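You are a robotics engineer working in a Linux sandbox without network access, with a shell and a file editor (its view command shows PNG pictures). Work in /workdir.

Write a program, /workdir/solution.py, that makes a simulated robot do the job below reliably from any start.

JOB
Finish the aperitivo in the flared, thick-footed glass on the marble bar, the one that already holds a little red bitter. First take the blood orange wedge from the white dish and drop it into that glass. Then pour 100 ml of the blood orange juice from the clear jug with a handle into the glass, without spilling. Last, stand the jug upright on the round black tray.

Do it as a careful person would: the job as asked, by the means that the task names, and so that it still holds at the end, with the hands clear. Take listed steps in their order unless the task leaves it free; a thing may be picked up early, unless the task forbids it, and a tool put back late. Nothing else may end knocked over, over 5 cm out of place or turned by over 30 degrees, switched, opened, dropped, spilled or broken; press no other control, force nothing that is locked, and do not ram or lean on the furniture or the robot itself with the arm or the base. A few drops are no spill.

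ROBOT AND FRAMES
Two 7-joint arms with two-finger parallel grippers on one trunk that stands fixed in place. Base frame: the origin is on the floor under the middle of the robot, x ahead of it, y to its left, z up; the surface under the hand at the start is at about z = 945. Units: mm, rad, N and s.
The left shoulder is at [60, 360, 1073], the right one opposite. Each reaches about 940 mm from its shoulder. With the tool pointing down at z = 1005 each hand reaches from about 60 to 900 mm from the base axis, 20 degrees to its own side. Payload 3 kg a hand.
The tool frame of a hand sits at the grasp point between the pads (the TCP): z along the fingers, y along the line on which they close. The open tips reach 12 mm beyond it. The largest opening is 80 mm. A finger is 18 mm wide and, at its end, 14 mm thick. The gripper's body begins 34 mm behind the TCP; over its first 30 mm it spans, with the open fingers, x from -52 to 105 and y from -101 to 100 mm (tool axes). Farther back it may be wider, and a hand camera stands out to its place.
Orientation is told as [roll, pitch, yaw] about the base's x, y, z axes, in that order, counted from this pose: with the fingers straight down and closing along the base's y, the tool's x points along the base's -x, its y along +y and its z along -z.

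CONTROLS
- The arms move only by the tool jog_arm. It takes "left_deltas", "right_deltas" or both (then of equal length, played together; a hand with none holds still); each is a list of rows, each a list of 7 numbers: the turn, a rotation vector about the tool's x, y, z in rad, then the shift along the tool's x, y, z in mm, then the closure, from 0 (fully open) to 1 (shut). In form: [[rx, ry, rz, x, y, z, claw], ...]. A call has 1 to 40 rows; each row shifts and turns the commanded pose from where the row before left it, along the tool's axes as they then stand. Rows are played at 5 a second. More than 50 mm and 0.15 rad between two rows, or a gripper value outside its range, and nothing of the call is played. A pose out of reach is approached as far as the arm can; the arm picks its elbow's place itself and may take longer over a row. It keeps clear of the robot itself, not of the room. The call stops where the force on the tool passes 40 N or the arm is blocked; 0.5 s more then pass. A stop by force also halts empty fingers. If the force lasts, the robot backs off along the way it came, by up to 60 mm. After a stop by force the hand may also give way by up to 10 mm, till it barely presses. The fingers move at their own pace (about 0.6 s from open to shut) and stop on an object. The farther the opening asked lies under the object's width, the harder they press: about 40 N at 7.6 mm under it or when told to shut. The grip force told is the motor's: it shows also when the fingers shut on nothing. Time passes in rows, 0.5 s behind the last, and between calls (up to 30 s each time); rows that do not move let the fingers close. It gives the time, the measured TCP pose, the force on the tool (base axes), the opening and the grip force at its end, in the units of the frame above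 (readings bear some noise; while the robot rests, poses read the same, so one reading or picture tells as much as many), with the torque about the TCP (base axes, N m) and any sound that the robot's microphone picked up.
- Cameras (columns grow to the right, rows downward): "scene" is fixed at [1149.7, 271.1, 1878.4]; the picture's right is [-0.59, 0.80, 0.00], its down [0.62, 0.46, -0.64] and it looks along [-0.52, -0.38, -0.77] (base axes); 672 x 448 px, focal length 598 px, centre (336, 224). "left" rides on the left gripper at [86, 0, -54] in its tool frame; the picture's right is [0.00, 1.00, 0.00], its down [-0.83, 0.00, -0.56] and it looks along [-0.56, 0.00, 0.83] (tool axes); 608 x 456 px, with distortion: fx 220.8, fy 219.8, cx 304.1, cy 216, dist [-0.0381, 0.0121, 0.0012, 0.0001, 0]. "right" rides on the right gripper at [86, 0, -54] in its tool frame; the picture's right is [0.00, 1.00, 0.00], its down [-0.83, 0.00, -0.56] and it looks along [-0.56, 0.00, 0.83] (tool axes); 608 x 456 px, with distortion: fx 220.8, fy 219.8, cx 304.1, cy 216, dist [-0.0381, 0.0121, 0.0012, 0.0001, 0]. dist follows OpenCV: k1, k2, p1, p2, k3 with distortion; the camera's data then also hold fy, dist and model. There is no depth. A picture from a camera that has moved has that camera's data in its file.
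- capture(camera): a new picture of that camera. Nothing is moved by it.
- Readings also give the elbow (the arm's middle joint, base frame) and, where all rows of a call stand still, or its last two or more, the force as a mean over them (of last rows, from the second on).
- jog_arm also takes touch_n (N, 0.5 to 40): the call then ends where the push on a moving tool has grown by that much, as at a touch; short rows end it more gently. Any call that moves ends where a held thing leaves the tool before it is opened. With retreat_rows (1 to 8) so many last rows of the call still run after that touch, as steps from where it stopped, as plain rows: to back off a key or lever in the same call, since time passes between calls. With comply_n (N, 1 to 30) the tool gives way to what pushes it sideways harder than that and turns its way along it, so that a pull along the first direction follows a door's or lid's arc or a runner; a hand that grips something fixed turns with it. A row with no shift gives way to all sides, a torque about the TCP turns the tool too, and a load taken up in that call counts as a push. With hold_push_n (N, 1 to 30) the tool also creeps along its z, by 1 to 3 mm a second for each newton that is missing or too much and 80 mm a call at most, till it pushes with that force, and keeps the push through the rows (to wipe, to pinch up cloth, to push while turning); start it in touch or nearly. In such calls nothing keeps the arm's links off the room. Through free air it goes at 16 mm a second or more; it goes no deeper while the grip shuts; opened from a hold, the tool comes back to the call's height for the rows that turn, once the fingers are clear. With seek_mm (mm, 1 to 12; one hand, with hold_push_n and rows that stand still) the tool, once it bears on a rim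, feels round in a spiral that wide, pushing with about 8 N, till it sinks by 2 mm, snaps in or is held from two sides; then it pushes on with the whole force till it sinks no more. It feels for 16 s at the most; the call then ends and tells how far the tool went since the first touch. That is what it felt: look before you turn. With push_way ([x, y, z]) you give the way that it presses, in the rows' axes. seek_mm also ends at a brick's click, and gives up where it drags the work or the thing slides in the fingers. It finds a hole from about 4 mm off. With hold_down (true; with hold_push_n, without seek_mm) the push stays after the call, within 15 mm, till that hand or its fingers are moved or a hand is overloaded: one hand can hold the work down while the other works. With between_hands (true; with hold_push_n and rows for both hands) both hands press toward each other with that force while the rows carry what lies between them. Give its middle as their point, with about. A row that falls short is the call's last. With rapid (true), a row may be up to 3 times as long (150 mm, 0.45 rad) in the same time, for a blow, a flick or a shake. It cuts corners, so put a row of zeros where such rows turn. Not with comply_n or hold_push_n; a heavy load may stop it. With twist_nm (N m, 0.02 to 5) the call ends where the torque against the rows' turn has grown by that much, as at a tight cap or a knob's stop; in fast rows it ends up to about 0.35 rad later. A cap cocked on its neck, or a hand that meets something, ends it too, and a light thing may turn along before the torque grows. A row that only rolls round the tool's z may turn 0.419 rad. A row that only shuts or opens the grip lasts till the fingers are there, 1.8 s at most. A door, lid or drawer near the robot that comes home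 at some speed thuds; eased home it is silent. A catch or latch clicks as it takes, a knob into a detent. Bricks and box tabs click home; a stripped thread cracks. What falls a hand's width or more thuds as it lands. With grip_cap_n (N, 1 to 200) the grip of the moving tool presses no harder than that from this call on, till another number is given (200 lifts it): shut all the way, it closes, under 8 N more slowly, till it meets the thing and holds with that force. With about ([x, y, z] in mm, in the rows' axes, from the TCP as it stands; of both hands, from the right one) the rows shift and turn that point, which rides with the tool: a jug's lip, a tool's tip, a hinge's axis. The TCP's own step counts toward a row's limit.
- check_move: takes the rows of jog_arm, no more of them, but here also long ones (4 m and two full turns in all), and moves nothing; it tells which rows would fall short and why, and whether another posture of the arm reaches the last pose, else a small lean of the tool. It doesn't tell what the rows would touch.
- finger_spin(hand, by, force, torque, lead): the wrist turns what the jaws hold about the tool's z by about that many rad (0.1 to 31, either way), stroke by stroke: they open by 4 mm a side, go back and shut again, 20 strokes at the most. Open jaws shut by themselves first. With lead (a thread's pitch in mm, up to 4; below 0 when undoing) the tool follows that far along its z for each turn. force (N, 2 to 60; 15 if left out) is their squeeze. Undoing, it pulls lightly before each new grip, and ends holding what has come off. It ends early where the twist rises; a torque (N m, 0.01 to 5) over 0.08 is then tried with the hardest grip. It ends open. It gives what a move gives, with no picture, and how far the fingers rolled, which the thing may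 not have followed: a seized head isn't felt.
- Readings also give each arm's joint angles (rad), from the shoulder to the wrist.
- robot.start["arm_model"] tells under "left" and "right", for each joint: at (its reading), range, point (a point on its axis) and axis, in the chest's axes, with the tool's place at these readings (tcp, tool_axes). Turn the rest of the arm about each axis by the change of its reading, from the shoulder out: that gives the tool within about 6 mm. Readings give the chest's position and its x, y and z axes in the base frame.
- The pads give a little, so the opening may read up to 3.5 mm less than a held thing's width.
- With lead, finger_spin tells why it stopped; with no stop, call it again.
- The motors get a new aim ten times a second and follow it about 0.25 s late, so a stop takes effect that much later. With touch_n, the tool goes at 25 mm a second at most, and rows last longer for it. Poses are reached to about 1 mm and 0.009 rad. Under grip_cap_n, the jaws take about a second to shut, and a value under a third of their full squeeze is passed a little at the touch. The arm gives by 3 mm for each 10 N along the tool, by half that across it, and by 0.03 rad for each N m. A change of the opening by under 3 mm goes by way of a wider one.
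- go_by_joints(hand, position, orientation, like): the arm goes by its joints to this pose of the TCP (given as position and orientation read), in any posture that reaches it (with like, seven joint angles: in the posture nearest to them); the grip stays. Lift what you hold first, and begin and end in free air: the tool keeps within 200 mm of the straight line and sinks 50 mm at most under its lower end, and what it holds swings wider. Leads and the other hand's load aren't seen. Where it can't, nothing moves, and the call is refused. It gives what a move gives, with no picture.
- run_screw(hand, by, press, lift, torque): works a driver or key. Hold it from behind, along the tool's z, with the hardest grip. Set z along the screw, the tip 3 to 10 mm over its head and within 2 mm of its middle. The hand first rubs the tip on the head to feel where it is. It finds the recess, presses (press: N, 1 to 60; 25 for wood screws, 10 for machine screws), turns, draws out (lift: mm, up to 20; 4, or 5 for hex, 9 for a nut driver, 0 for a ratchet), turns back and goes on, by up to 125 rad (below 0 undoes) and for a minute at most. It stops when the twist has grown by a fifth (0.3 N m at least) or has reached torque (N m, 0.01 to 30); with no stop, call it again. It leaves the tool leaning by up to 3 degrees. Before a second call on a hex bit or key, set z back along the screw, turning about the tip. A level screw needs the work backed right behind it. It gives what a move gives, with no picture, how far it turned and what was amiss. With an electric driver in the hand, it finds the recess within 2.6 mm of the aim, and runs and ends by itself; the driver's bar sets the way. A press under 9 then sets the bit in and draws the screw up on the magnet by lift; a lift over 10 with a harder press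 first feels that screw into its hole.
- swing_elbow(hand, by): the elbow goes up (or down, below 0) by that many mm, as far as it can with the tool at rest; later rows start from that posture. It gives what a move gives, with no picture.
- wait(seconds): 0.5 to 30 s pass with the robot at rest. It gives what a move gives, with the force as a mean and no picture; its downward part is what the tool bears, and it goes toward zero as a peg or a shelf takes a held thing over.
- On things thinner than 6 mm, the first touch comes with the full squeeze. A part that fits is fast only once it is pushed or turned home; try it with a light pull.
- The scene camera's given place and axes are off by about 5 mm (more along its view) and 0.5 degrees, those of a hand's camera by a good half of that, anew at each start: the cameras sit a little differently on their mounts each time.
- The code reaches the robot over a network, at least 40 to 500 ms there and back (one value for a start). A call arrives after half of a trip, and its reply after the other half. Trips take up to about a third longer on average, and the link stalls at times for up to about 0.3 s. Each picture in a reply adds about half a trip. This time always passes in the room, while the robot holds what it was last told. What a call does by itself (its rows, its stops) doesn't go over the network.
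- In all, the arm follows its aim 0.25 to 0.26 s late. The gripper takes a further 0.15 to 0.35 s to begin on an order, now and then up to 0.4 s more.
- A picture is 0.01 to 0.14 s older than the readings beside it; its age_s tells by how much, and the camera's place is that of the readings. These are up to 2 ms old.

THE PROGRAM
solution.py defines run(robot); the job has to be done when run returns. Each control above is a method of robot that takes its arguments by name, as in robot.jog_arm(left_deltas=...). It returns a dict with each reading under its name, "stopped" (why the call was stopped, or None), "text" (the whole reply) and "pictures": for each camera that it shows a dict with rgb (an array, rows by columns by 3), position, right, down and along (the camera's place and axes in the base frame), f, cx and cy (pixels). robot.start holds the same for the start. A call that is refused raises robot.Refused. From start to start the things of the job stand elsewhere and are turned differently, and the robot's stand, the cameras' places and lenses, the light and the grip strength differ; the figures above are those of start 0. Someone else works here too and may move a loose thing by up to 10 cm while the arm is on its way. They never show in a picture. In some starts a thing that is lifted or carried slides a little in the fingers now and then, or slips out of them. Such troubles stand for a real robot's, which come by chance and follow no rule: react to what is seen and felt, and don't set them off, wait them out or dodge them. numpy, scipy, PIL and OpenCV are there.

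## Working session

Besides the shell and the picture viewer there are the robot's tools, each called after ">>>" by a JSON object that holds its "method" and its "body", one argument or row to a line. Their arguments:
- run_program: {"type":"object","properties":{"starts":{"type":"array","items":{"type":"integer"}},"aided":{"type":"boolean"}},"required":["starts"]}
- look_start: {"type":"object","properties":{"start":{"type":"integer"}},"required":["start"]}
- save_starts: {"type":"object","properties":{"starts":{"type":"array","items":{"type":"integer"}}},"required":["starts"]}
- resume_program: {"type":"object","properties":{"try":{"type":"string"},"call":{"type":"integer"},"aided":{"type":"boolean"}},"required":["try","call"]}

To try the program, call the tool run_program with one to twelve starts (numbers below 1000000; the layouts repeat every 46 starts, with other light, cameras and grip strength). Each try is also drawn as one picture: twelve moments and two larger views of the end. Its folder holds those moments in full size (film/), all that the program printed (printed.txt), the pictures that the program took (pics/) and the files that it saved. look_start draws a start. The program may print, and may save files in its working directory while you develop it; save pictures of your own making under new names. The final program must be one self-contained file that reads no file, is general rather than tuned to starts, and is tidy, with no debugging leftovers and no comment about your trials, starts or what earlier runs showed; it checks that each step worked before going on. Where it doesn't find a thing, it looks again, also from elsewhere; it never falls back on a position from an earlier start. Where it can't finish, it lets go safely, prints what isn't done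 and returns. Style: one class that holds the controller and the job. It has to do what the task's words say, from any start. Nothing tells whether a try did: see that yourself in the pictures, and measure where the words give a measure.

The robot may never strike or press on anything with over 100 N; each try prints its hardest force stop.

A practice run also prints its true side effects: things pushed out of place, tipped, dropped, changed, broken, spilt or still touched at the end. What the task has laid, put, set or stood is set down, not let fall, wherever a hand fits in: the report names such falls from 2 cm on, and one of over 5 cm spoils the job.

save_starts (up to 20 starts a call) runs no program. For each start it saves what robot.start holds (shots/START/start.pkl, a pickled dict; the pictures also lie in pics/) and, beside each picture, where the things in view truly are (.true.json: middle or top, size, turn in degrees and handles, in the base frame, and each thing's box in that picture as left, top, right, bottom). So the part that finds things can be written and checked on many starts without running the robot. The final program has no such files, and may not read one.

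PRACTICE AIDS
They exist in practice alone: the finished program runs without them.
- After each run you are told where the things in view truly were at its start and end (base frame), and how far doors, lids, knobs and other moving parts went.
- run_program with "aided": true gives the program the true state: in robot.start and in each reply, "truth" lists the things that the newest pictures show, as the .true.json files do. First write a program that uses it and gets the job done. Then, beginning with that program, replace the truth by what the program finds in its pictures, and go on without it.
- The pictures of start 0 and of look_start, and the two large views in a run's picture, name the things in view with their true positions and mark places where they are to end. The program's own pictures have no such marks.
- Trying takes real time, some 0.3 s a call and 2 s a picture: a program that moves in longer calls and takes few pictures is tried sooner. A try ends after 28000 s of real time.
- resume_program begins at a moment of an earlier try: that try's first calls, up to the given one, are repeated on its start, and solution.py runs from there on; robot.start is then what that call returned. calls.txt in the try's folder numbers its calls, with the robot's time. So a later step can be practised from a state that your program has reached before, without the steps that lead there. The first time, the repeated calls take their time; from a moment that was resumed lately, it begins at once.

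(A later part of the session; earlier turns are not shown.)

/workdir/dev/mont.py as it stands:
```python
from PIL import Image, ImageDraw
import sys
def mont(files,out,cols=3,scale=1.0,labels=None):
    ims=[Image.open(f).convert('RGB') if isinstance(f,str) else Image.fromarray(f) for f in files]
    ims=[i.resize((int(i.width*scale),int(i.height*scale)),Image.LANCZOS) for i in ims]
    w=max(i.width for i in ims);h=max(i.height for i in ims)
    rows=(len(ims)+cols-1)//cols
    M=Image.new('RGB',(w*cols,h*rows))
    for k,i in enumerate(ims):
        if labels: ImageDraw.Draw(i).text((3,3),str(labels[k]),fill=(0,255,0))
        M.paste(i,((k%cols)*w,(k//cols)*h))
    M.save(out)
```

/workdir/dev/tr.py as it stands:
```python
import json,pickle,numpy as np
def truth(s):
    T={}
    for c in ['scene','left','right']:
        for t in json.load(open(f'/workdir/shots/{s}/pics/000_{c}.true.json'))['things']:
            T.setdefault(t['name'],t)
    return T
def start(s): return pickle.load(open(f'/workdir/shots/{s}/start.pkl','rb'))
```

View /workdir/dev/m0.png

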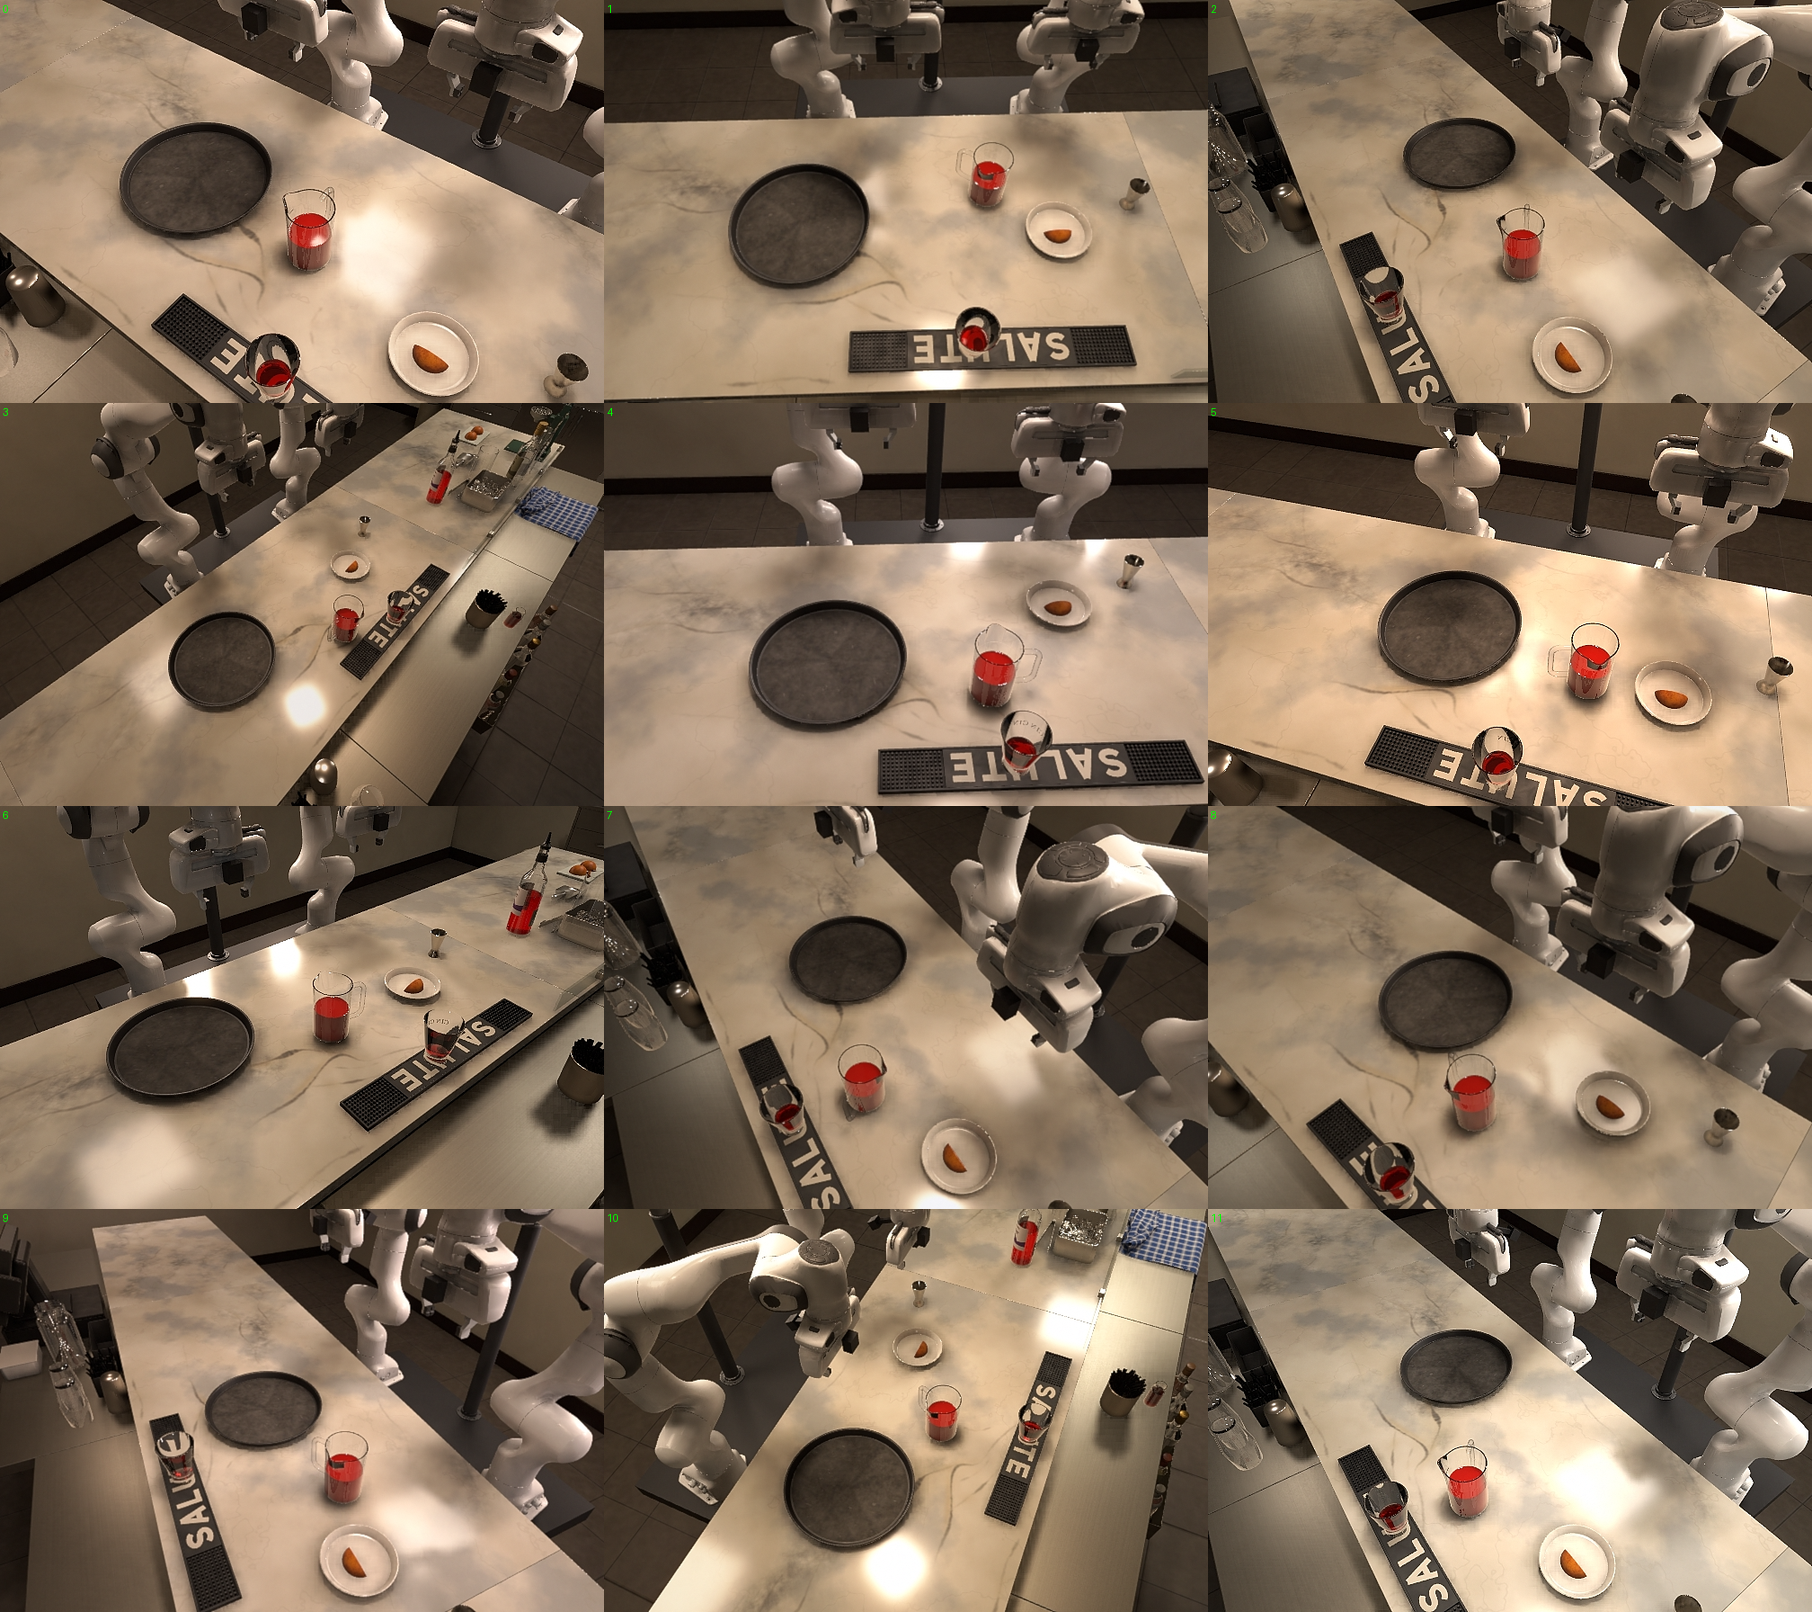

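View /workdir/dev/m1.png

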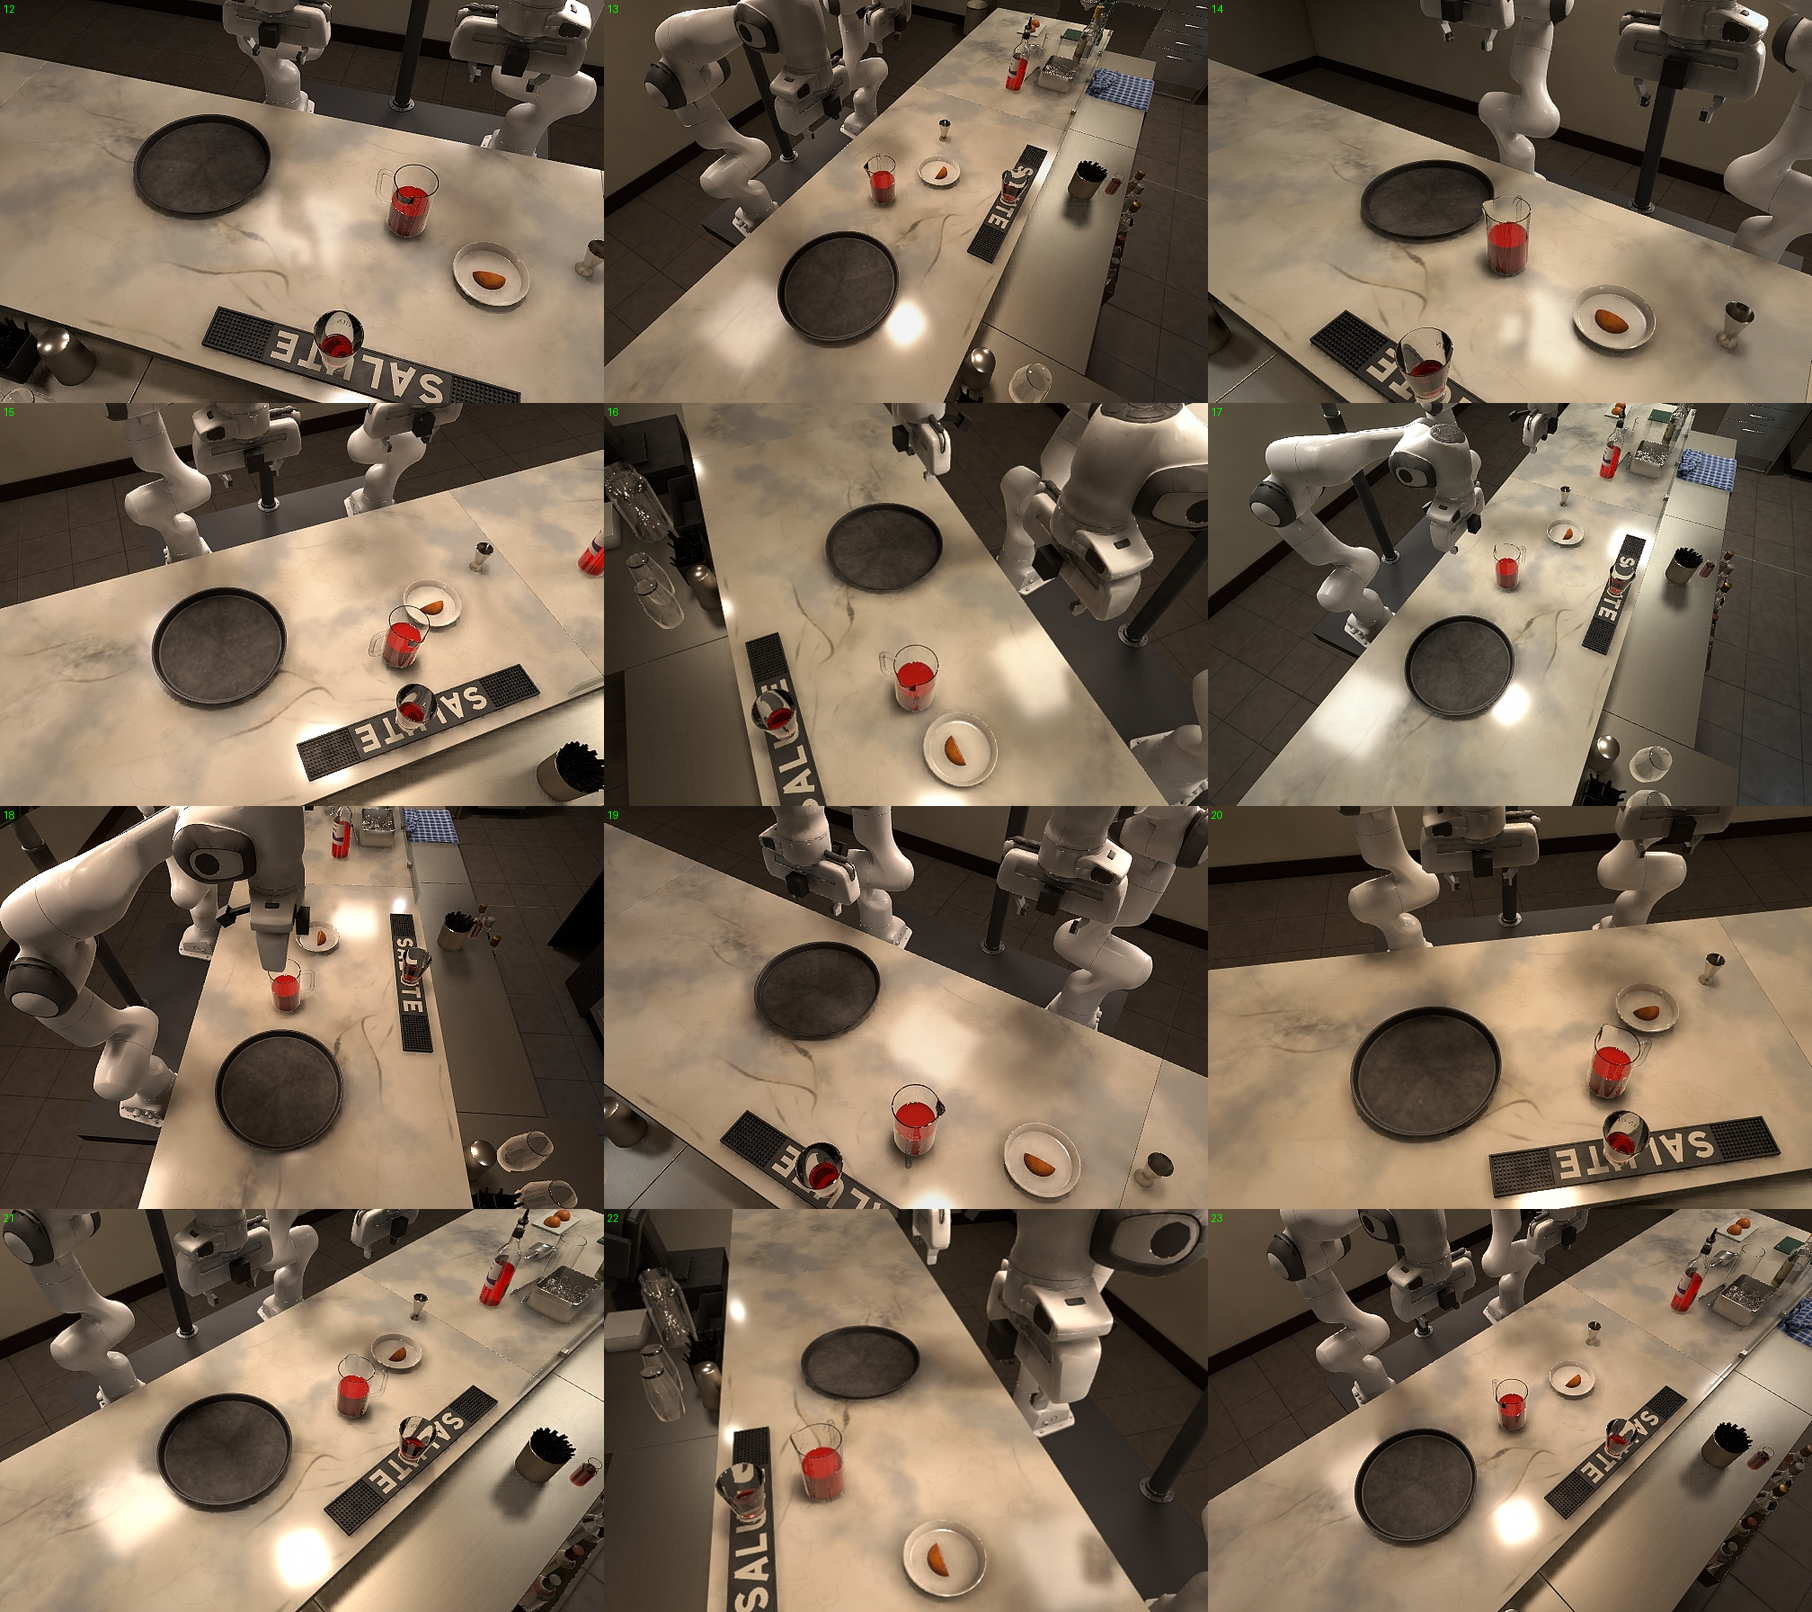

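```bash
cd /workdir/dev; cat > crop.py <<'E'
from tr import *
from mont import *
from PIL import Image
def crops(name,cam,starts,out,half=60,sc=3,cols=5):
    ims=[];labs=[]
    for s in starts:
        ts=[t for t in json.load(open(f'/workdir/shots/{s}/pics/000_{cam}.true.json'))['things'] if t['name']==name]
        if not ts: continue
        b=ts[0]['box'];cx=(b[0]+b[2])//2;cy=(b[1]+b[3])//2
        im=Image.open(f'/workdir/shots/{s}/pics/000_{cam}.png').convert('RGB').crop((cx-half,cy-half,cx+half,cy+half))
        ims.append(np.array(im));labs.append(f"{s} yaw {ts[0]['yaw']}")
    mont(ims,out,cols,sc,labs)
E
python3 -c "
from crop import *
crops('juice jug','scene',[0,1,4,5,6,12,14,15,20,25,28,35],'a.png',60,3.5,4)
crops('rocks glass','scene',[0,1,4,5,6,12,14,15,20,25,28,35],'b.png',50,3.5,4)
crops('juice jug','left',range(12),'c.png',70,3,4)
from tr import *
for s in range(46):
    T=truth(s); j=T['juice jug']; h=np.array(j['handles'][0])-j['centre']; print(s,h,round(np.hypot(*h[:2]),1),round(np.degrees(np.arctan2(h[1],h[0]))-j['yaw'])%360, T.get('garnish dish'), T.get('jigger',{}).get('centre'))
" | head -20
```

```text
0 [-62.  -7.   7.] 62.4 180 None None
1 [-33. -54.   7.] 63.3 181 {'name': 'garnish dish', 'centre': [610.0, 265.0, 957.0], 'size': [160.0, 156.0, 24.0], 'yaw': -90.0, 'tilt': 0, 'foot_top_z': [945.0, 969.0], 'box': [470, 224, 543, 287]} [530.0, 465.0, 986.0]
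2 [-40. -48.   7.] 62.5 180 {'name': 'garnish dish', 'centre': [660.0, 346.0, 957.0], 'size': [160.0, 156.0, 24.0], 'yaw': -90.0, 'tilt': 0, 'foot_top_z': [945.0, 969.0], 'box': [361, 352, 450, 437]} [580.0, 546.0, 986.0]
3 [ -2. -62.   7.] 62.0 180 None [530.0, 284.0, 986.0]
4 [ 0. 63.  7.] 63.0 180 {'name': 'garnish dish', 'centre': [472.0, 260.0, 957.0], 'size': [160.0, 156.0, 24.0], 'yaw': -90.0, 'tilt': 0, 'foot_top_z': [945.0, 969.0], 'box': [470, 197, 543, 250]} [392.0, 460.0, 986.0]
5 [ 17. -60.   7.] 62.4 180 {'name': 'garnish dish', 'centre': [610.0, 327.0, 957.0], 'size': [160.0, 156.0, 24.0], 'yaw': -90.0, 'tilt': 0, 'foot_top_z': [945.0, 969.0], 'box': [475, 287, 561, 358]} None
6 [16. 61.  7.] 63.1 180 {'name': 'garnish dish', 'centre': [652.0, 210.0, 957.0], 'size': [160.0, 156.0, 24.0], 'yaw': -90.0, 'tilt': 0, 'foot_top_z': [945.0, 969.0], 'box': [428, 179, 491, 218]} [572.0, 410.0, 986.0]
7 [48. 40.  7.] 62.5 181 {'name': 'garnish dish', 'centre': [560.0, 220.0, 957.0], 'size': [160.0, 156.0, 24.0], 'yaw': -90.0, 'tilt': 0, 'foot_top_z': [945.0, 969.0], 'box': [353, 347, 437, 431]} [480.0, 420.0, 986.0]
8 [-13. -62.   7.] 63.3 180 {'name': 'garnish dish', 'centre': [457.0, 210.0, 957.0], 'size': [160.0, 156.0, 24.0], 'yaw': -90.0, 'tilt': 0, 'foot_top_z': [945.0, 969.0], 'box': [409, 294, 492, 366]} None
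9 [ 31. -54.   7.] 62.3 180 None None
10 [-58.  24.   7.] 62.8 180 {'name': 'garnish dish', 'centre': [470.0, 210.0, 957.0], 'size': [160.0, 156.0, 24.0], 'yaw': -90.0, 'tilt': 0, 'foot_top_z': [945.0, 969.0], 'box': [321, 132, 377, 176]} [390.0, 410.0, 986.0]
11 [-39. -48.   7.] 61.8 181 None None
12 [-24. -58.   7.] 62.8 180 {'name': 'garnish dish', 'centre': [610.0, 293.0, 957.0], 'size': [160.0, 156.0, 24.0], 'yaw': -90.0, 'tilt': 0, 'foot_top_z': [945.0, 969.0], 'box': [504, 269, 590, 340]} None
13 [-43.  46.   7.] 63.0 180 None None
14 [-60. -17.   7.] 62.4 181 {'name': 'garnish dish', 'centre': [518.0, 160.0, 957.0], 'size': [160.0, 156.0, 24.0], 'yaw': -90.0, 'tilt': 0, 'foot_top_z': [945.0, 969.0], 'box': [405, 316, 498, 390]} [438.0, 360.0, 986.0]
15 [ -1. -62.   7.] 62.0 181 None None
16 [ 40. -48.   7.] 62.5 181 None None
17 [24. 58.  7.] 62.8 181 {'name': 'garnish dish', 'centre': [610.0, 302.0, 957.0], 'size': [160.0, 156.0, 24.0], 'yaw': -90.0, 'tilt': 0, 'foot_top_z': [945.0, 969.0], 'box': [377, 129, 419, 159]} None
18 [60. 17.  7.] 62.4 181 {'name': 'garnish dish', 'centre': [523.0, 210.0, 957.0], 'size': [160.0, 156.0, 24.0], 'yaw': -90.0, 'tilt': 0, 'foot_top_z': [945.0, 969.0], 'box': [329, 128, 378, 164]} None
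19 [59. 23.  7.] 63.3 180 None None
```

View /workdir/dev/a.png

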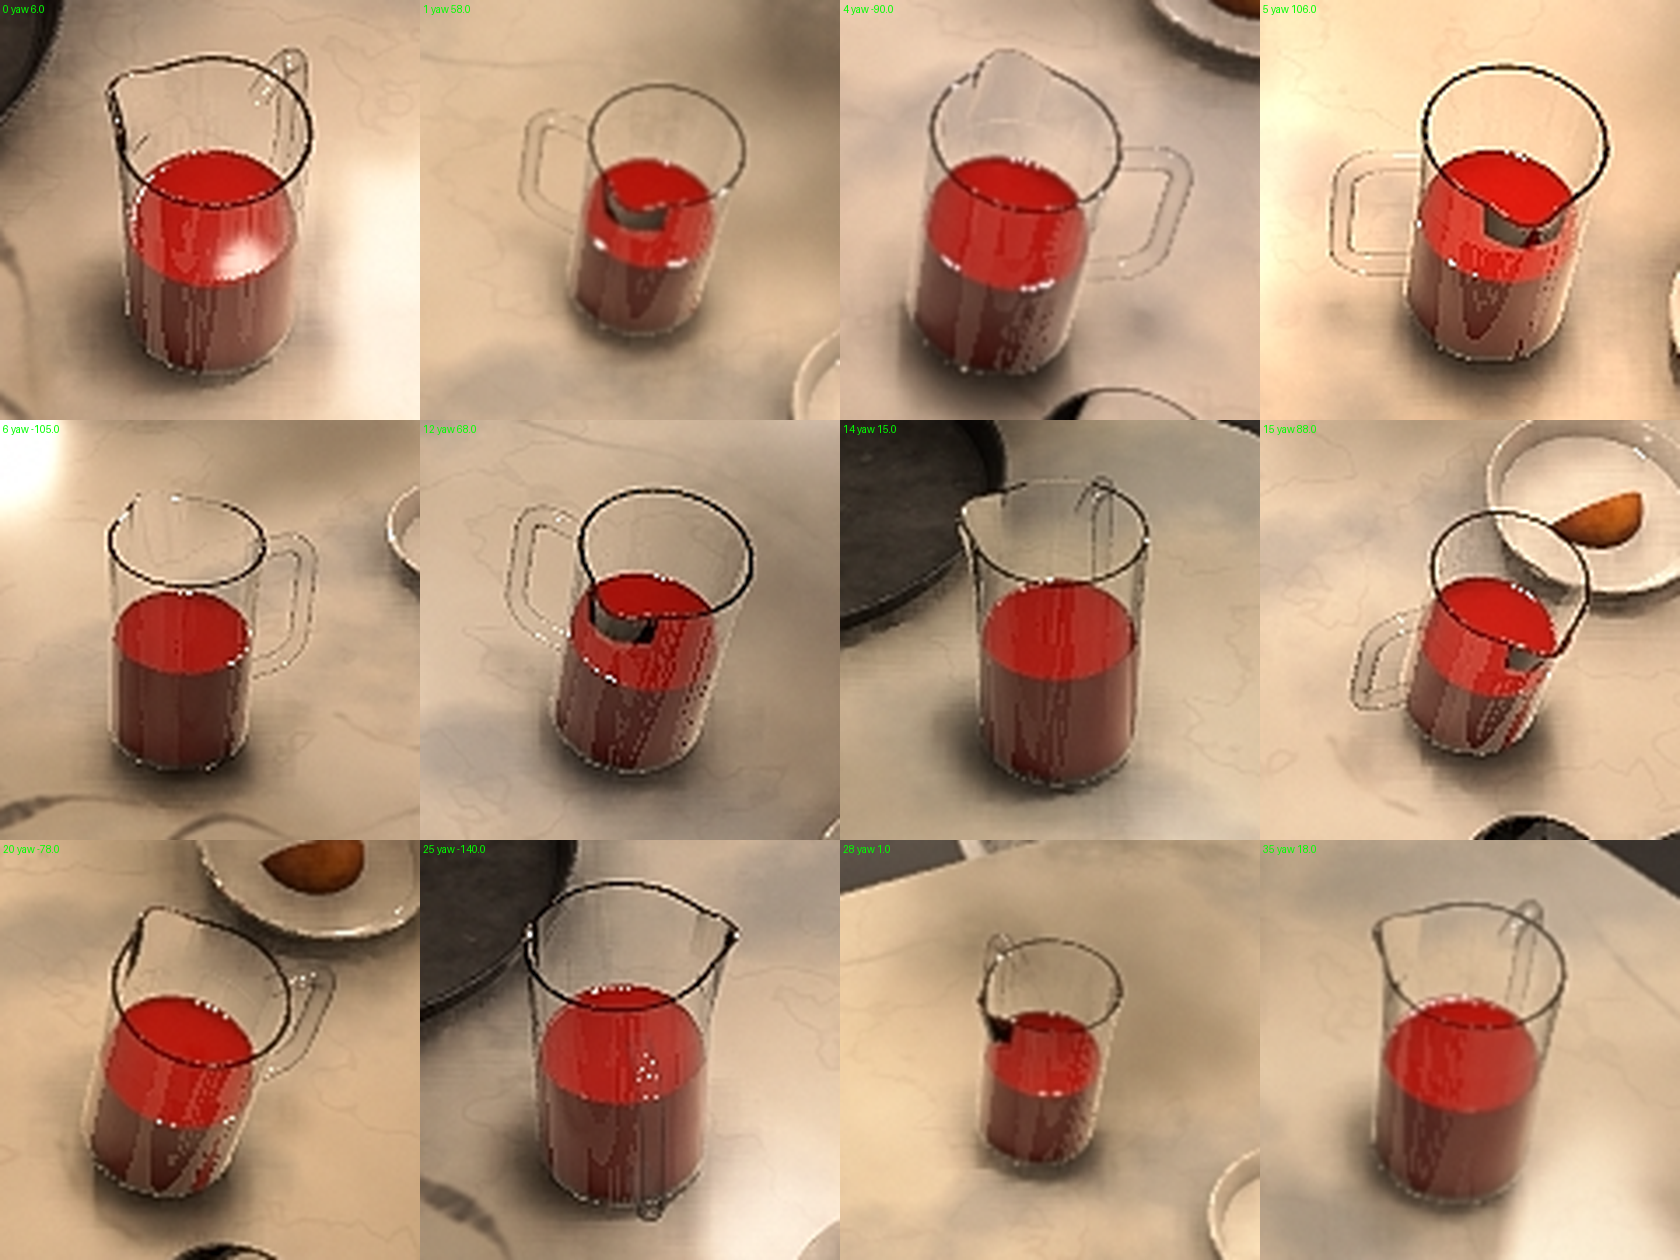

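View /workdir/dev/b.png

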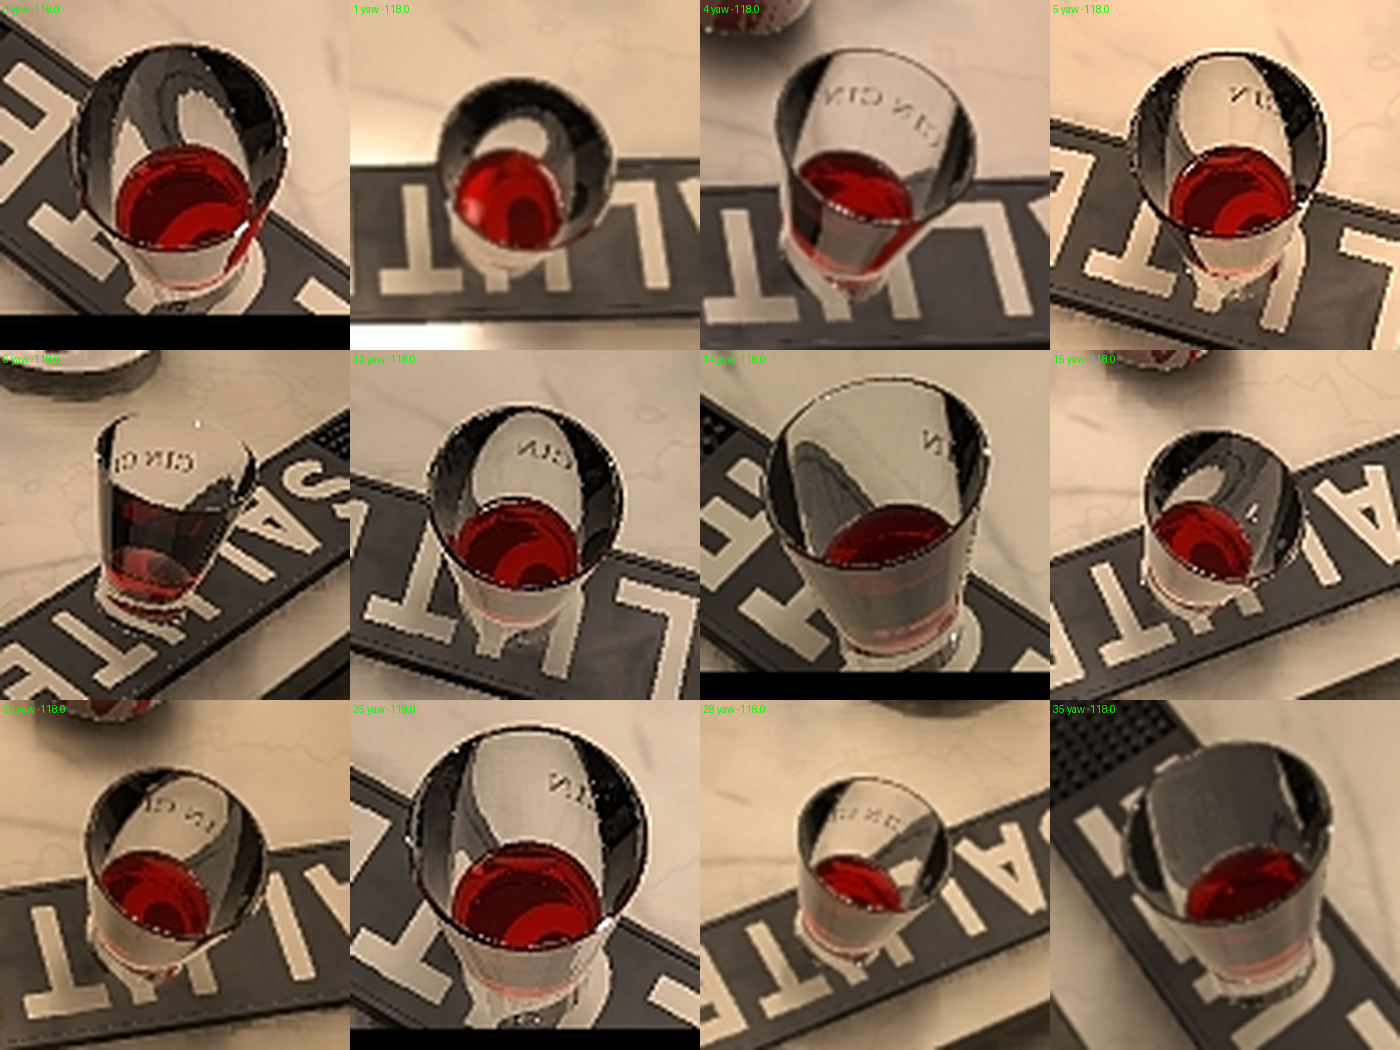

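View /workdir/dev/c.png

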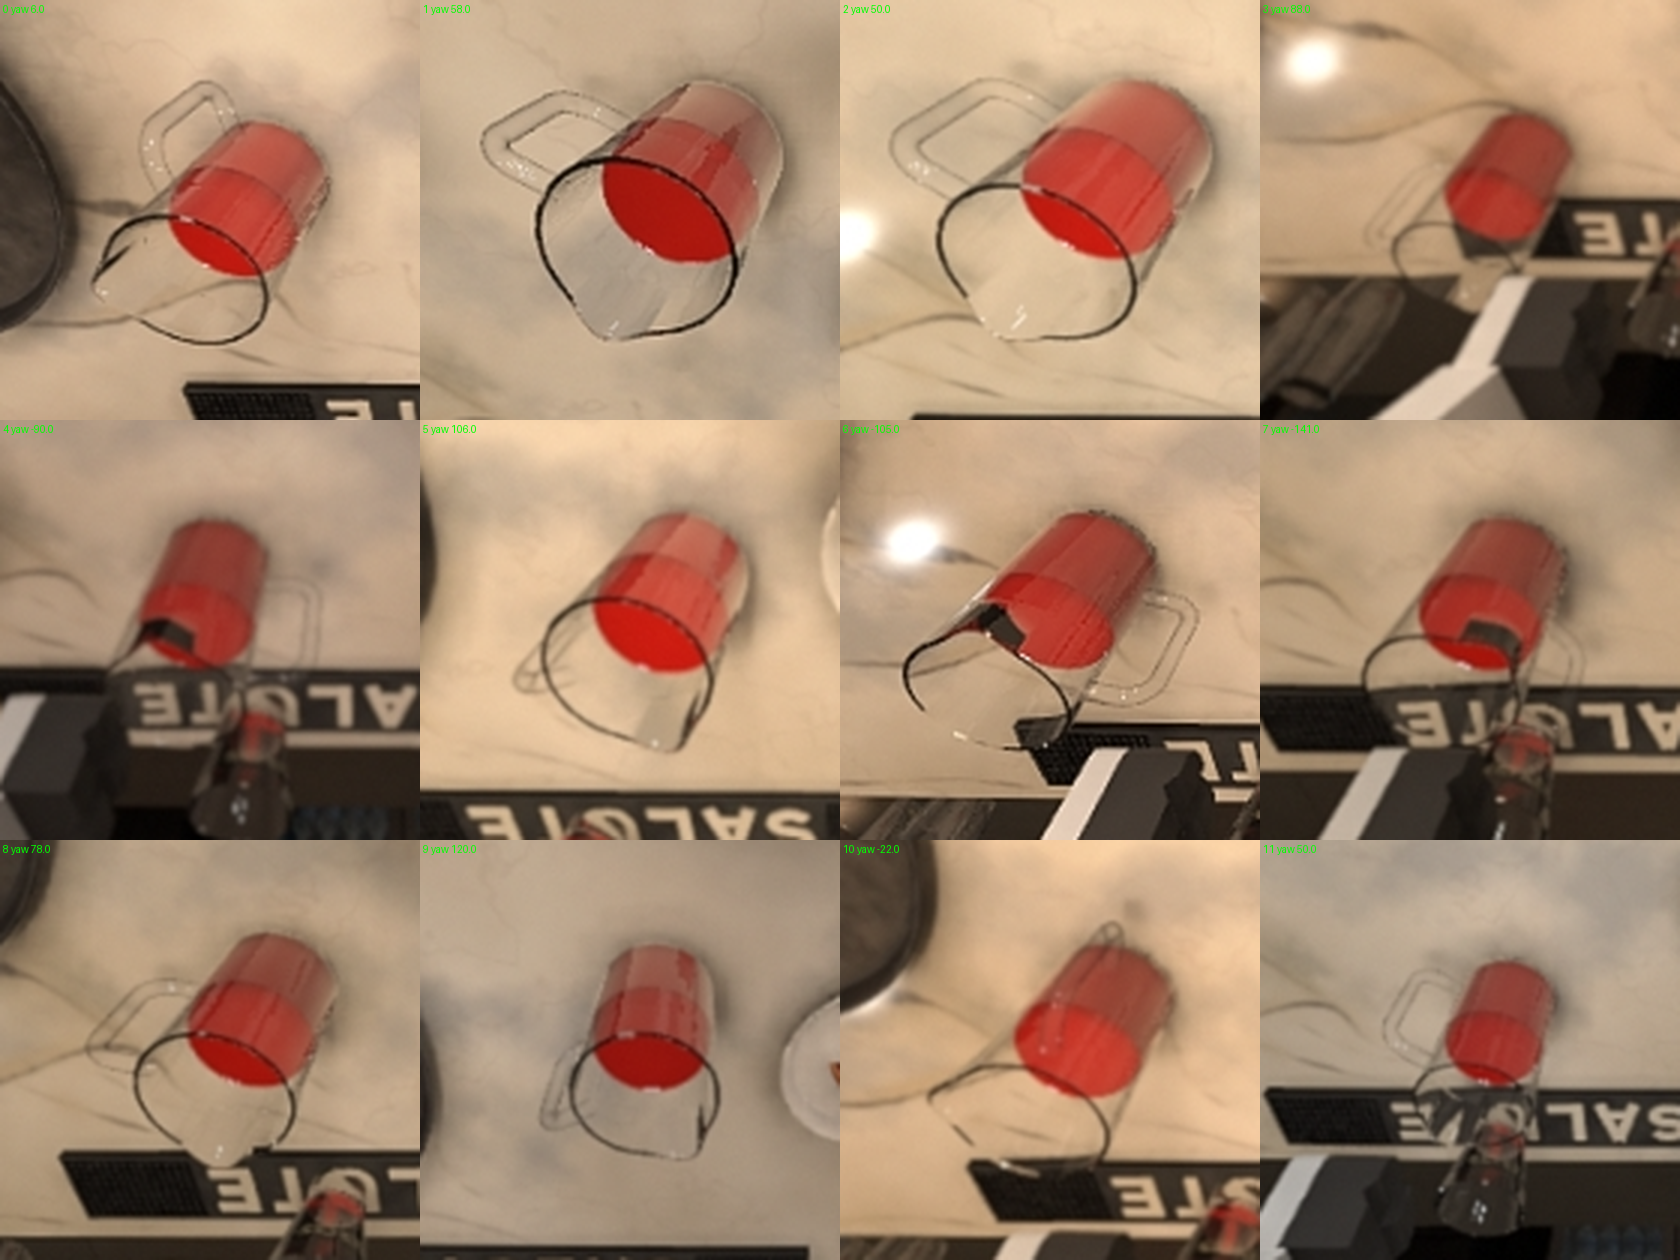

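```bash
cd /workdir/dev; cat > lib.py <<'E'
import numpy as np, cv2, pickle, time
from scipy.spatial.transform import Rotation as Rot
R0=np.diag([-1.,1,-1])
UP=np.array([0,0,1.])
def rv(v): return Rot.from_rotvec(v).as_matrix()
def lg(R): return Rot.from_matrix(R).as_rotvec()
def rz(a): return rv([0,0,a])
def toolR(heading,pitch,camup=True):
    "tool z heading (rad) and pitch below the horizontal"
    h=np.array([np.cos(heading),np.sin(heading),0])
    z=h*np.cos(pitch)-UP*np.sin(pitch); x=h*np.sin(pitch)+UP*np.cos(pitch)
    if not camup: x=-x
    return np.c_[x,np.cross(z,x),z]
CAM=np.array([86,0,-54.])
def project(c,P):
    d=np.asarray(P,float)-c['position']
    z=d@c['along'];x=d@c['right']/z;y=d@c['down']/z
    if 'dist' in c:
        k1,k2,p1,p2,k3=c['dist'];r2=x*x+y*y;g=1+r2*(k1+r2*(k2+r2*k3))
        x,y=x*g+2*p1*x*y+p2*(r2+2*x*x),y*g+p1*(r2+2*y*y)+2*p2*x*y
    return np.stack([c['f']*x+c['cx'],c.get('fy',c['f'])*y+c['cy']],-1)
class B:
    def __init__(s,robot):
        s.r=robot;s.last=robot.start;s.claw={'left':0,'right':0};s.truth={};s.note(robot.start);s.n=0
    def note(s,o):
        if 'left_position' in o: s.last=o
        t=o.get('truth')
        if t:
            if isinstance(t,dict): t=t.get('things',t)
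            for k in t: s.truth[k['name']]=k
        return o
    def pose(s,h):
        return np.array(s.last[h+'_position'],float),Rot.from_euler('xyz',s.last[h+'_orientation']).as_matrix()@R0
    def rows(s,h,way,mm=40,rad=0.12,claw=None,start=None):
        p,R=start or s.pose(h);out=[]
        if claw is None: claw=s.claw[h]
        for q,Q in way:
            q=np.array(q,float);w=lg(R.T@Q);n=max(1,int(np.ceil(max(np.linalg.norm(q-p)/mm,np.linalg.norm(w)/rad))))
            d=(q-p)/n
            for i in range(n):
                out.append([*map(float,w/n),*map(float,R.T@d),claw]);R=R@rv(w/n)
            p=q
        return out
    def jog(s,h,rows,**k):
        for i in range(0,len(rows),40):
            o=s.note(s.r.jog_arm(**{h+'_deltas':rows[i:i+40]},**k))
            if o['stopped']: print('STOPPED',o['stopped']);break
        return o
    def go(s,h,p,R,mm=40,rad=0.12,**k):
        o=s.jog(h,s.rows(h,[(p,R)],mm,rad),**k)
        q,Q=s.pose(h);print('t',o['time'],h,'go',np.round(p),'err',np.round(q-p,1),np.round(lg(Q@R.T),3),'q',o[h+'_joint angles'],'F',o[h+'_contact_force'],o[h+'_moment'],'open',o[h+'_opening'],o[h+'_finger_force'])
        return o
    def gj(s,h,p,R,like=None):
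        k={} if like is None else {'like':list(map(float,like))}
        o=s.note(s.r.go_by_joints(hand=h,position=list(map(float,p)),orientation=list(map(float,Rot.from_matrix(R@R0).as_euler('xyz'))),**k))
        q,Q=s.pose(h);print('t',o['time'],h,'gj',np.round(p),'err',np.round(q-p,1),np.round(lg(Q@R.T),3),'q',o[h+'_joint angles'],o['stopped'])
        return o
    def grip(s,h,c,**k):
        s.claw[h]=c
        o=s.jog(h,[[0,0,0,0,0,0,c]]*3,**k);print('grip',o[h+'_opening'],o[h+'_finger_force'],o[h+'_contact_force'],o[h+'_moment']);return o
    def cap(s,c,tag=''):
        o=s.note(s.r.capture(camera=c));s.n+=1
        pickle.dump(dict(pic=o['pictures'][c],truth=dict(s.truth),state={k:v for k,v in s.last.items() if k not in('pictures','text')}),open(f'c{s.n:02d}_{c}{tag}.pkl','wb'))
        return o
E
cat > e1.py <<'E'
def run(robot):
    b=B(robot);print(robot.start.get('truth'))
    p,R=b.pose('left')
    o=b.go('left',p+[0,150,0],R);print(o.keys(),o['text'],o.get('pictures',{}).keys())
    for t in (0.5,1,1,1,2,2,2,5,5,5,10,10):
        o=robot.wait(seconds=t);print(t,o['time'],o['left_contact_force'],o['right_contact_force'],o['left_moment'],o['right_moment'])
    print(o['text'])
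    j=np.array(b.truth['juice jug']['centre']);w=np.array(b.truth['blood orange wedge']['centre']);g=np.array(b.truth['rocks glass']['centre'])
    for cam,hd,pt in [((w[0],w[1],1200),0,1.57),((w[0]-30,w[1],1090),0,1.57),((w[0]-130,w[1],1090),0,1.57)]:
        R=toolR(hd,pt,False);b.go('left',np.array(cam)-R@CAM,R);o=b.cap('left')
    print(o.keys(),o['text'])
    R=toolR(np.pi/2,1.57,False);b.go('left',np.array([w[0],w[1]-100,1090])-R@CAM,R);b.cap('left')
    R=toolR(-np.pi/2,1.57,False);b.go('left',np.array([w[0],w[1]+100,1090])-R@CAM,R);b.cap('left')
    b.go('left',[600,350,1300],R)
    for cam,hd,pt in [((j[0]+20,j[1],1300),0,1.57),((j[0]-100,j[1],1230),0,1.57),((j[0],j[1]-150,1190),1.57,1.57),((j[0],j[1]+150,1190),-1.57,1.57)]:
        R=toolR(hd,pt,False)
        if hd<0: b.go('right',[500,-200,1250],toolR(0,1.57,False))
        b.go('right',np.array(cam)-R@CAM,R);b.cap('right')
    R=toolR(0,0.5,True)
    o=robot.check_move(right_deltas=b.rows('right',[([600,-100,1250],R)],1000,10));print(o.keys(),o['text'])
    b.go('right',[600,-100,1250],R)
    b.cap('right')
    b.go('right',[800,0,1200],R)
    b.cap('right')
    b.go('right',[850,0,1150],R)
    b.cap('right')
    b.cap('scene')
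E
cat lib.py e1.py > ../solution.py
```

```text
(no output)
```

>>> {"method": "run_program", "body": {
  "starts": [0],
  "aided": true
}}

```text
start 0: the program ran to its end; ended at 91 s after 41 calls; force stops 0; side effects: none; picture: runs/004_start0/film.png
truly, at the start (base frame, mm): blood orange wedge middle [688.0, 210.0, 966.0], turned -90.0 degrees; rocks glass middle [888.0, 21.0, 1014.0], turned -118.0 degrees; juice jug middle [596.0, -103.0, 1020.0], turned 6.0 degrees; round tray middle [603.0, -436.0, 957.0], turned 163.0 degrees
truly, at the end (base frame, mm): blood orange wedge middle [688.0, 210.0, 966.0], turned -90.0 degrees; rocks glass middle [888.0, 21.0, 1014.0], turned -118.0 degrees; juice jug middle [596.0, -103.0, 1020.0], turned 6.0 degrees; round tray middle [603.0, -436.0, 957.0], turned 163.0 degrees; garnish dish middle [671.0, 210.0, 957.0], turned -90.0 degrees; jigger middle [591.0, 410.0, 986.0], turned -90.0 degrees; bar mat middle [892.0, 62.0, 951.0], turned -90.0 degrees
.   ] q [0.302, 0.202, -0.051, 1.902, 0.012, 1.037, 0.246] F [-0.4, -0.3, -0.4] [-0.01, -0.02, 0.04] open 80.0 0.1
dict_keys(['stopped', 'text', 'taken', 'truth', 'pictures']) taken
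t 66.2 left go [ 688.  196. 1036.] err [-1.7  1.4  2.1] [ 0.003 -0.005  0.004] q [0.428, 0.328, -0.195, 1.721, 0.066, 1.094, 1.787] F [0.1, 0.5, -0.6] [-0.01, 0.0, -0.02] open 80.0 0.0
t 69.4 left go [ 688.  224. 1036.] err [ -1.6 -19.2   1.2] [ 1.000e-03  6.000e-03 -2.211e+00] q [1.183, 1.597, -1.967, 1.618, 1.573, 1.967, 2.07] F [-0.4, 0.6, 0.7] [-0.05, -0.03, 0.0] open 80.0 0.0
t 70.5 left go [ 600  350 1300] err [  86.6 -145.2 -262.5] [ 2.000e-03  8.000e-03 -2.213e+00] q [1.183, 1.597, -1.967, 1.618, 1.573, 1.967, 2.07] F [0.9, 0.1, 0.2] [0.01, -0.03, 0.02] open 80.0 0.0
t 72.5 right go [ 702. -103. 1246.] err [-0.7  1.5 -0.7] [0.    0.001 0.   ] q [0.309, 0.607, 0.148, 0.742, -0.087, 1.796, 0.412] F [-0.1, -0.1, -0.2] [0.0, 0.0, -0.02] open 79.9 0.1
t 74.4 right go [ 582. -103. 1176.] err [-0.3 -1.3  1.4] [ 0.    -0.001  0.   ] q [0.281, 0.058, 0.18, 1.724, -0.01, 1.36, 0.463] F [0.0, 0.4, 0.2] [0.01, 0.0, 0.02] open 79.9 0.0
t 78.1 right go [ 596. -167. 1136.] err [ 1.1 -0.2 -2.3] [-0.001 -0.     0.004] q [0.192, 0.033, 0.155, 1.866, -0.005, 1.243, -1.227] F [0.3, 0.1, 0.0] [-0.01, -0.01, -0.03] open 79.9 0.1
t 81.8 right go [ 500 -200 1250] err [0.  0.5 0.5] [ 0.005  0.001 -0.005] q [0.106, -0.288, 0.204, 1.916, 0.063, 1.506, 0.304] F [-0.7, -0.2, -0.8] [0.0, 0.01, -0.01] open 79.9 0.1
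t 84.7 right go [ 596.  -39. 1136.] err [-24.  -38.9  26.7] [-0.003  0.003  0.383] q [0.129, 0.077, 0.389, 1.742, -0.033, 1.333, 1.714] F [0.4, 0.1, -0.7] [-0.04, 0.02, 0.02] open 79.9 0.1
dict_keys(['stopped', 'text', 'right hand would fall short', 'truth', 'pictures']) right hand would fall short: row 1 (row 1: joint 7 at its end (1 is at the shoulder); short by 31.0 mm and 0.698 rad; another posture of the arm reaches the last pose)
t 88.5 right go [ 600 -100 1250] err [ -8.4   7.2 -28.6] [-0.332  0.228  0.559] q [-1.175, -1.258, 1.105, 2.142, 1.541, 1.141, 2.073] F [0.3, 1.1, 0.3] [-0.01, -0.01, -0.02] open 79.9 0.0
t 89.6 right go [ 800    0 1200] err [-207.4  -91.8   22.1] [-0.334  0.227  0.559] q [-1.176, -1.253, 1.108, 2.135, 1.539, 1.138, 2.075] F [-0.3, 0.6, -0.2] [0.0, 0.0, -0.01] open 79.9 0.1
t 90.7 right go [ 850    0 1150] err [-256.4  -91.2   71. ] [-0.33  0.22  0.56] q [-1.175, -1.255, 1.112, 2.138, 1.552, 1.129, 2.072] F [-0.4, -1.1, 0.3] [0.0, 0.02, -0.03] open 79.9 0.0
```

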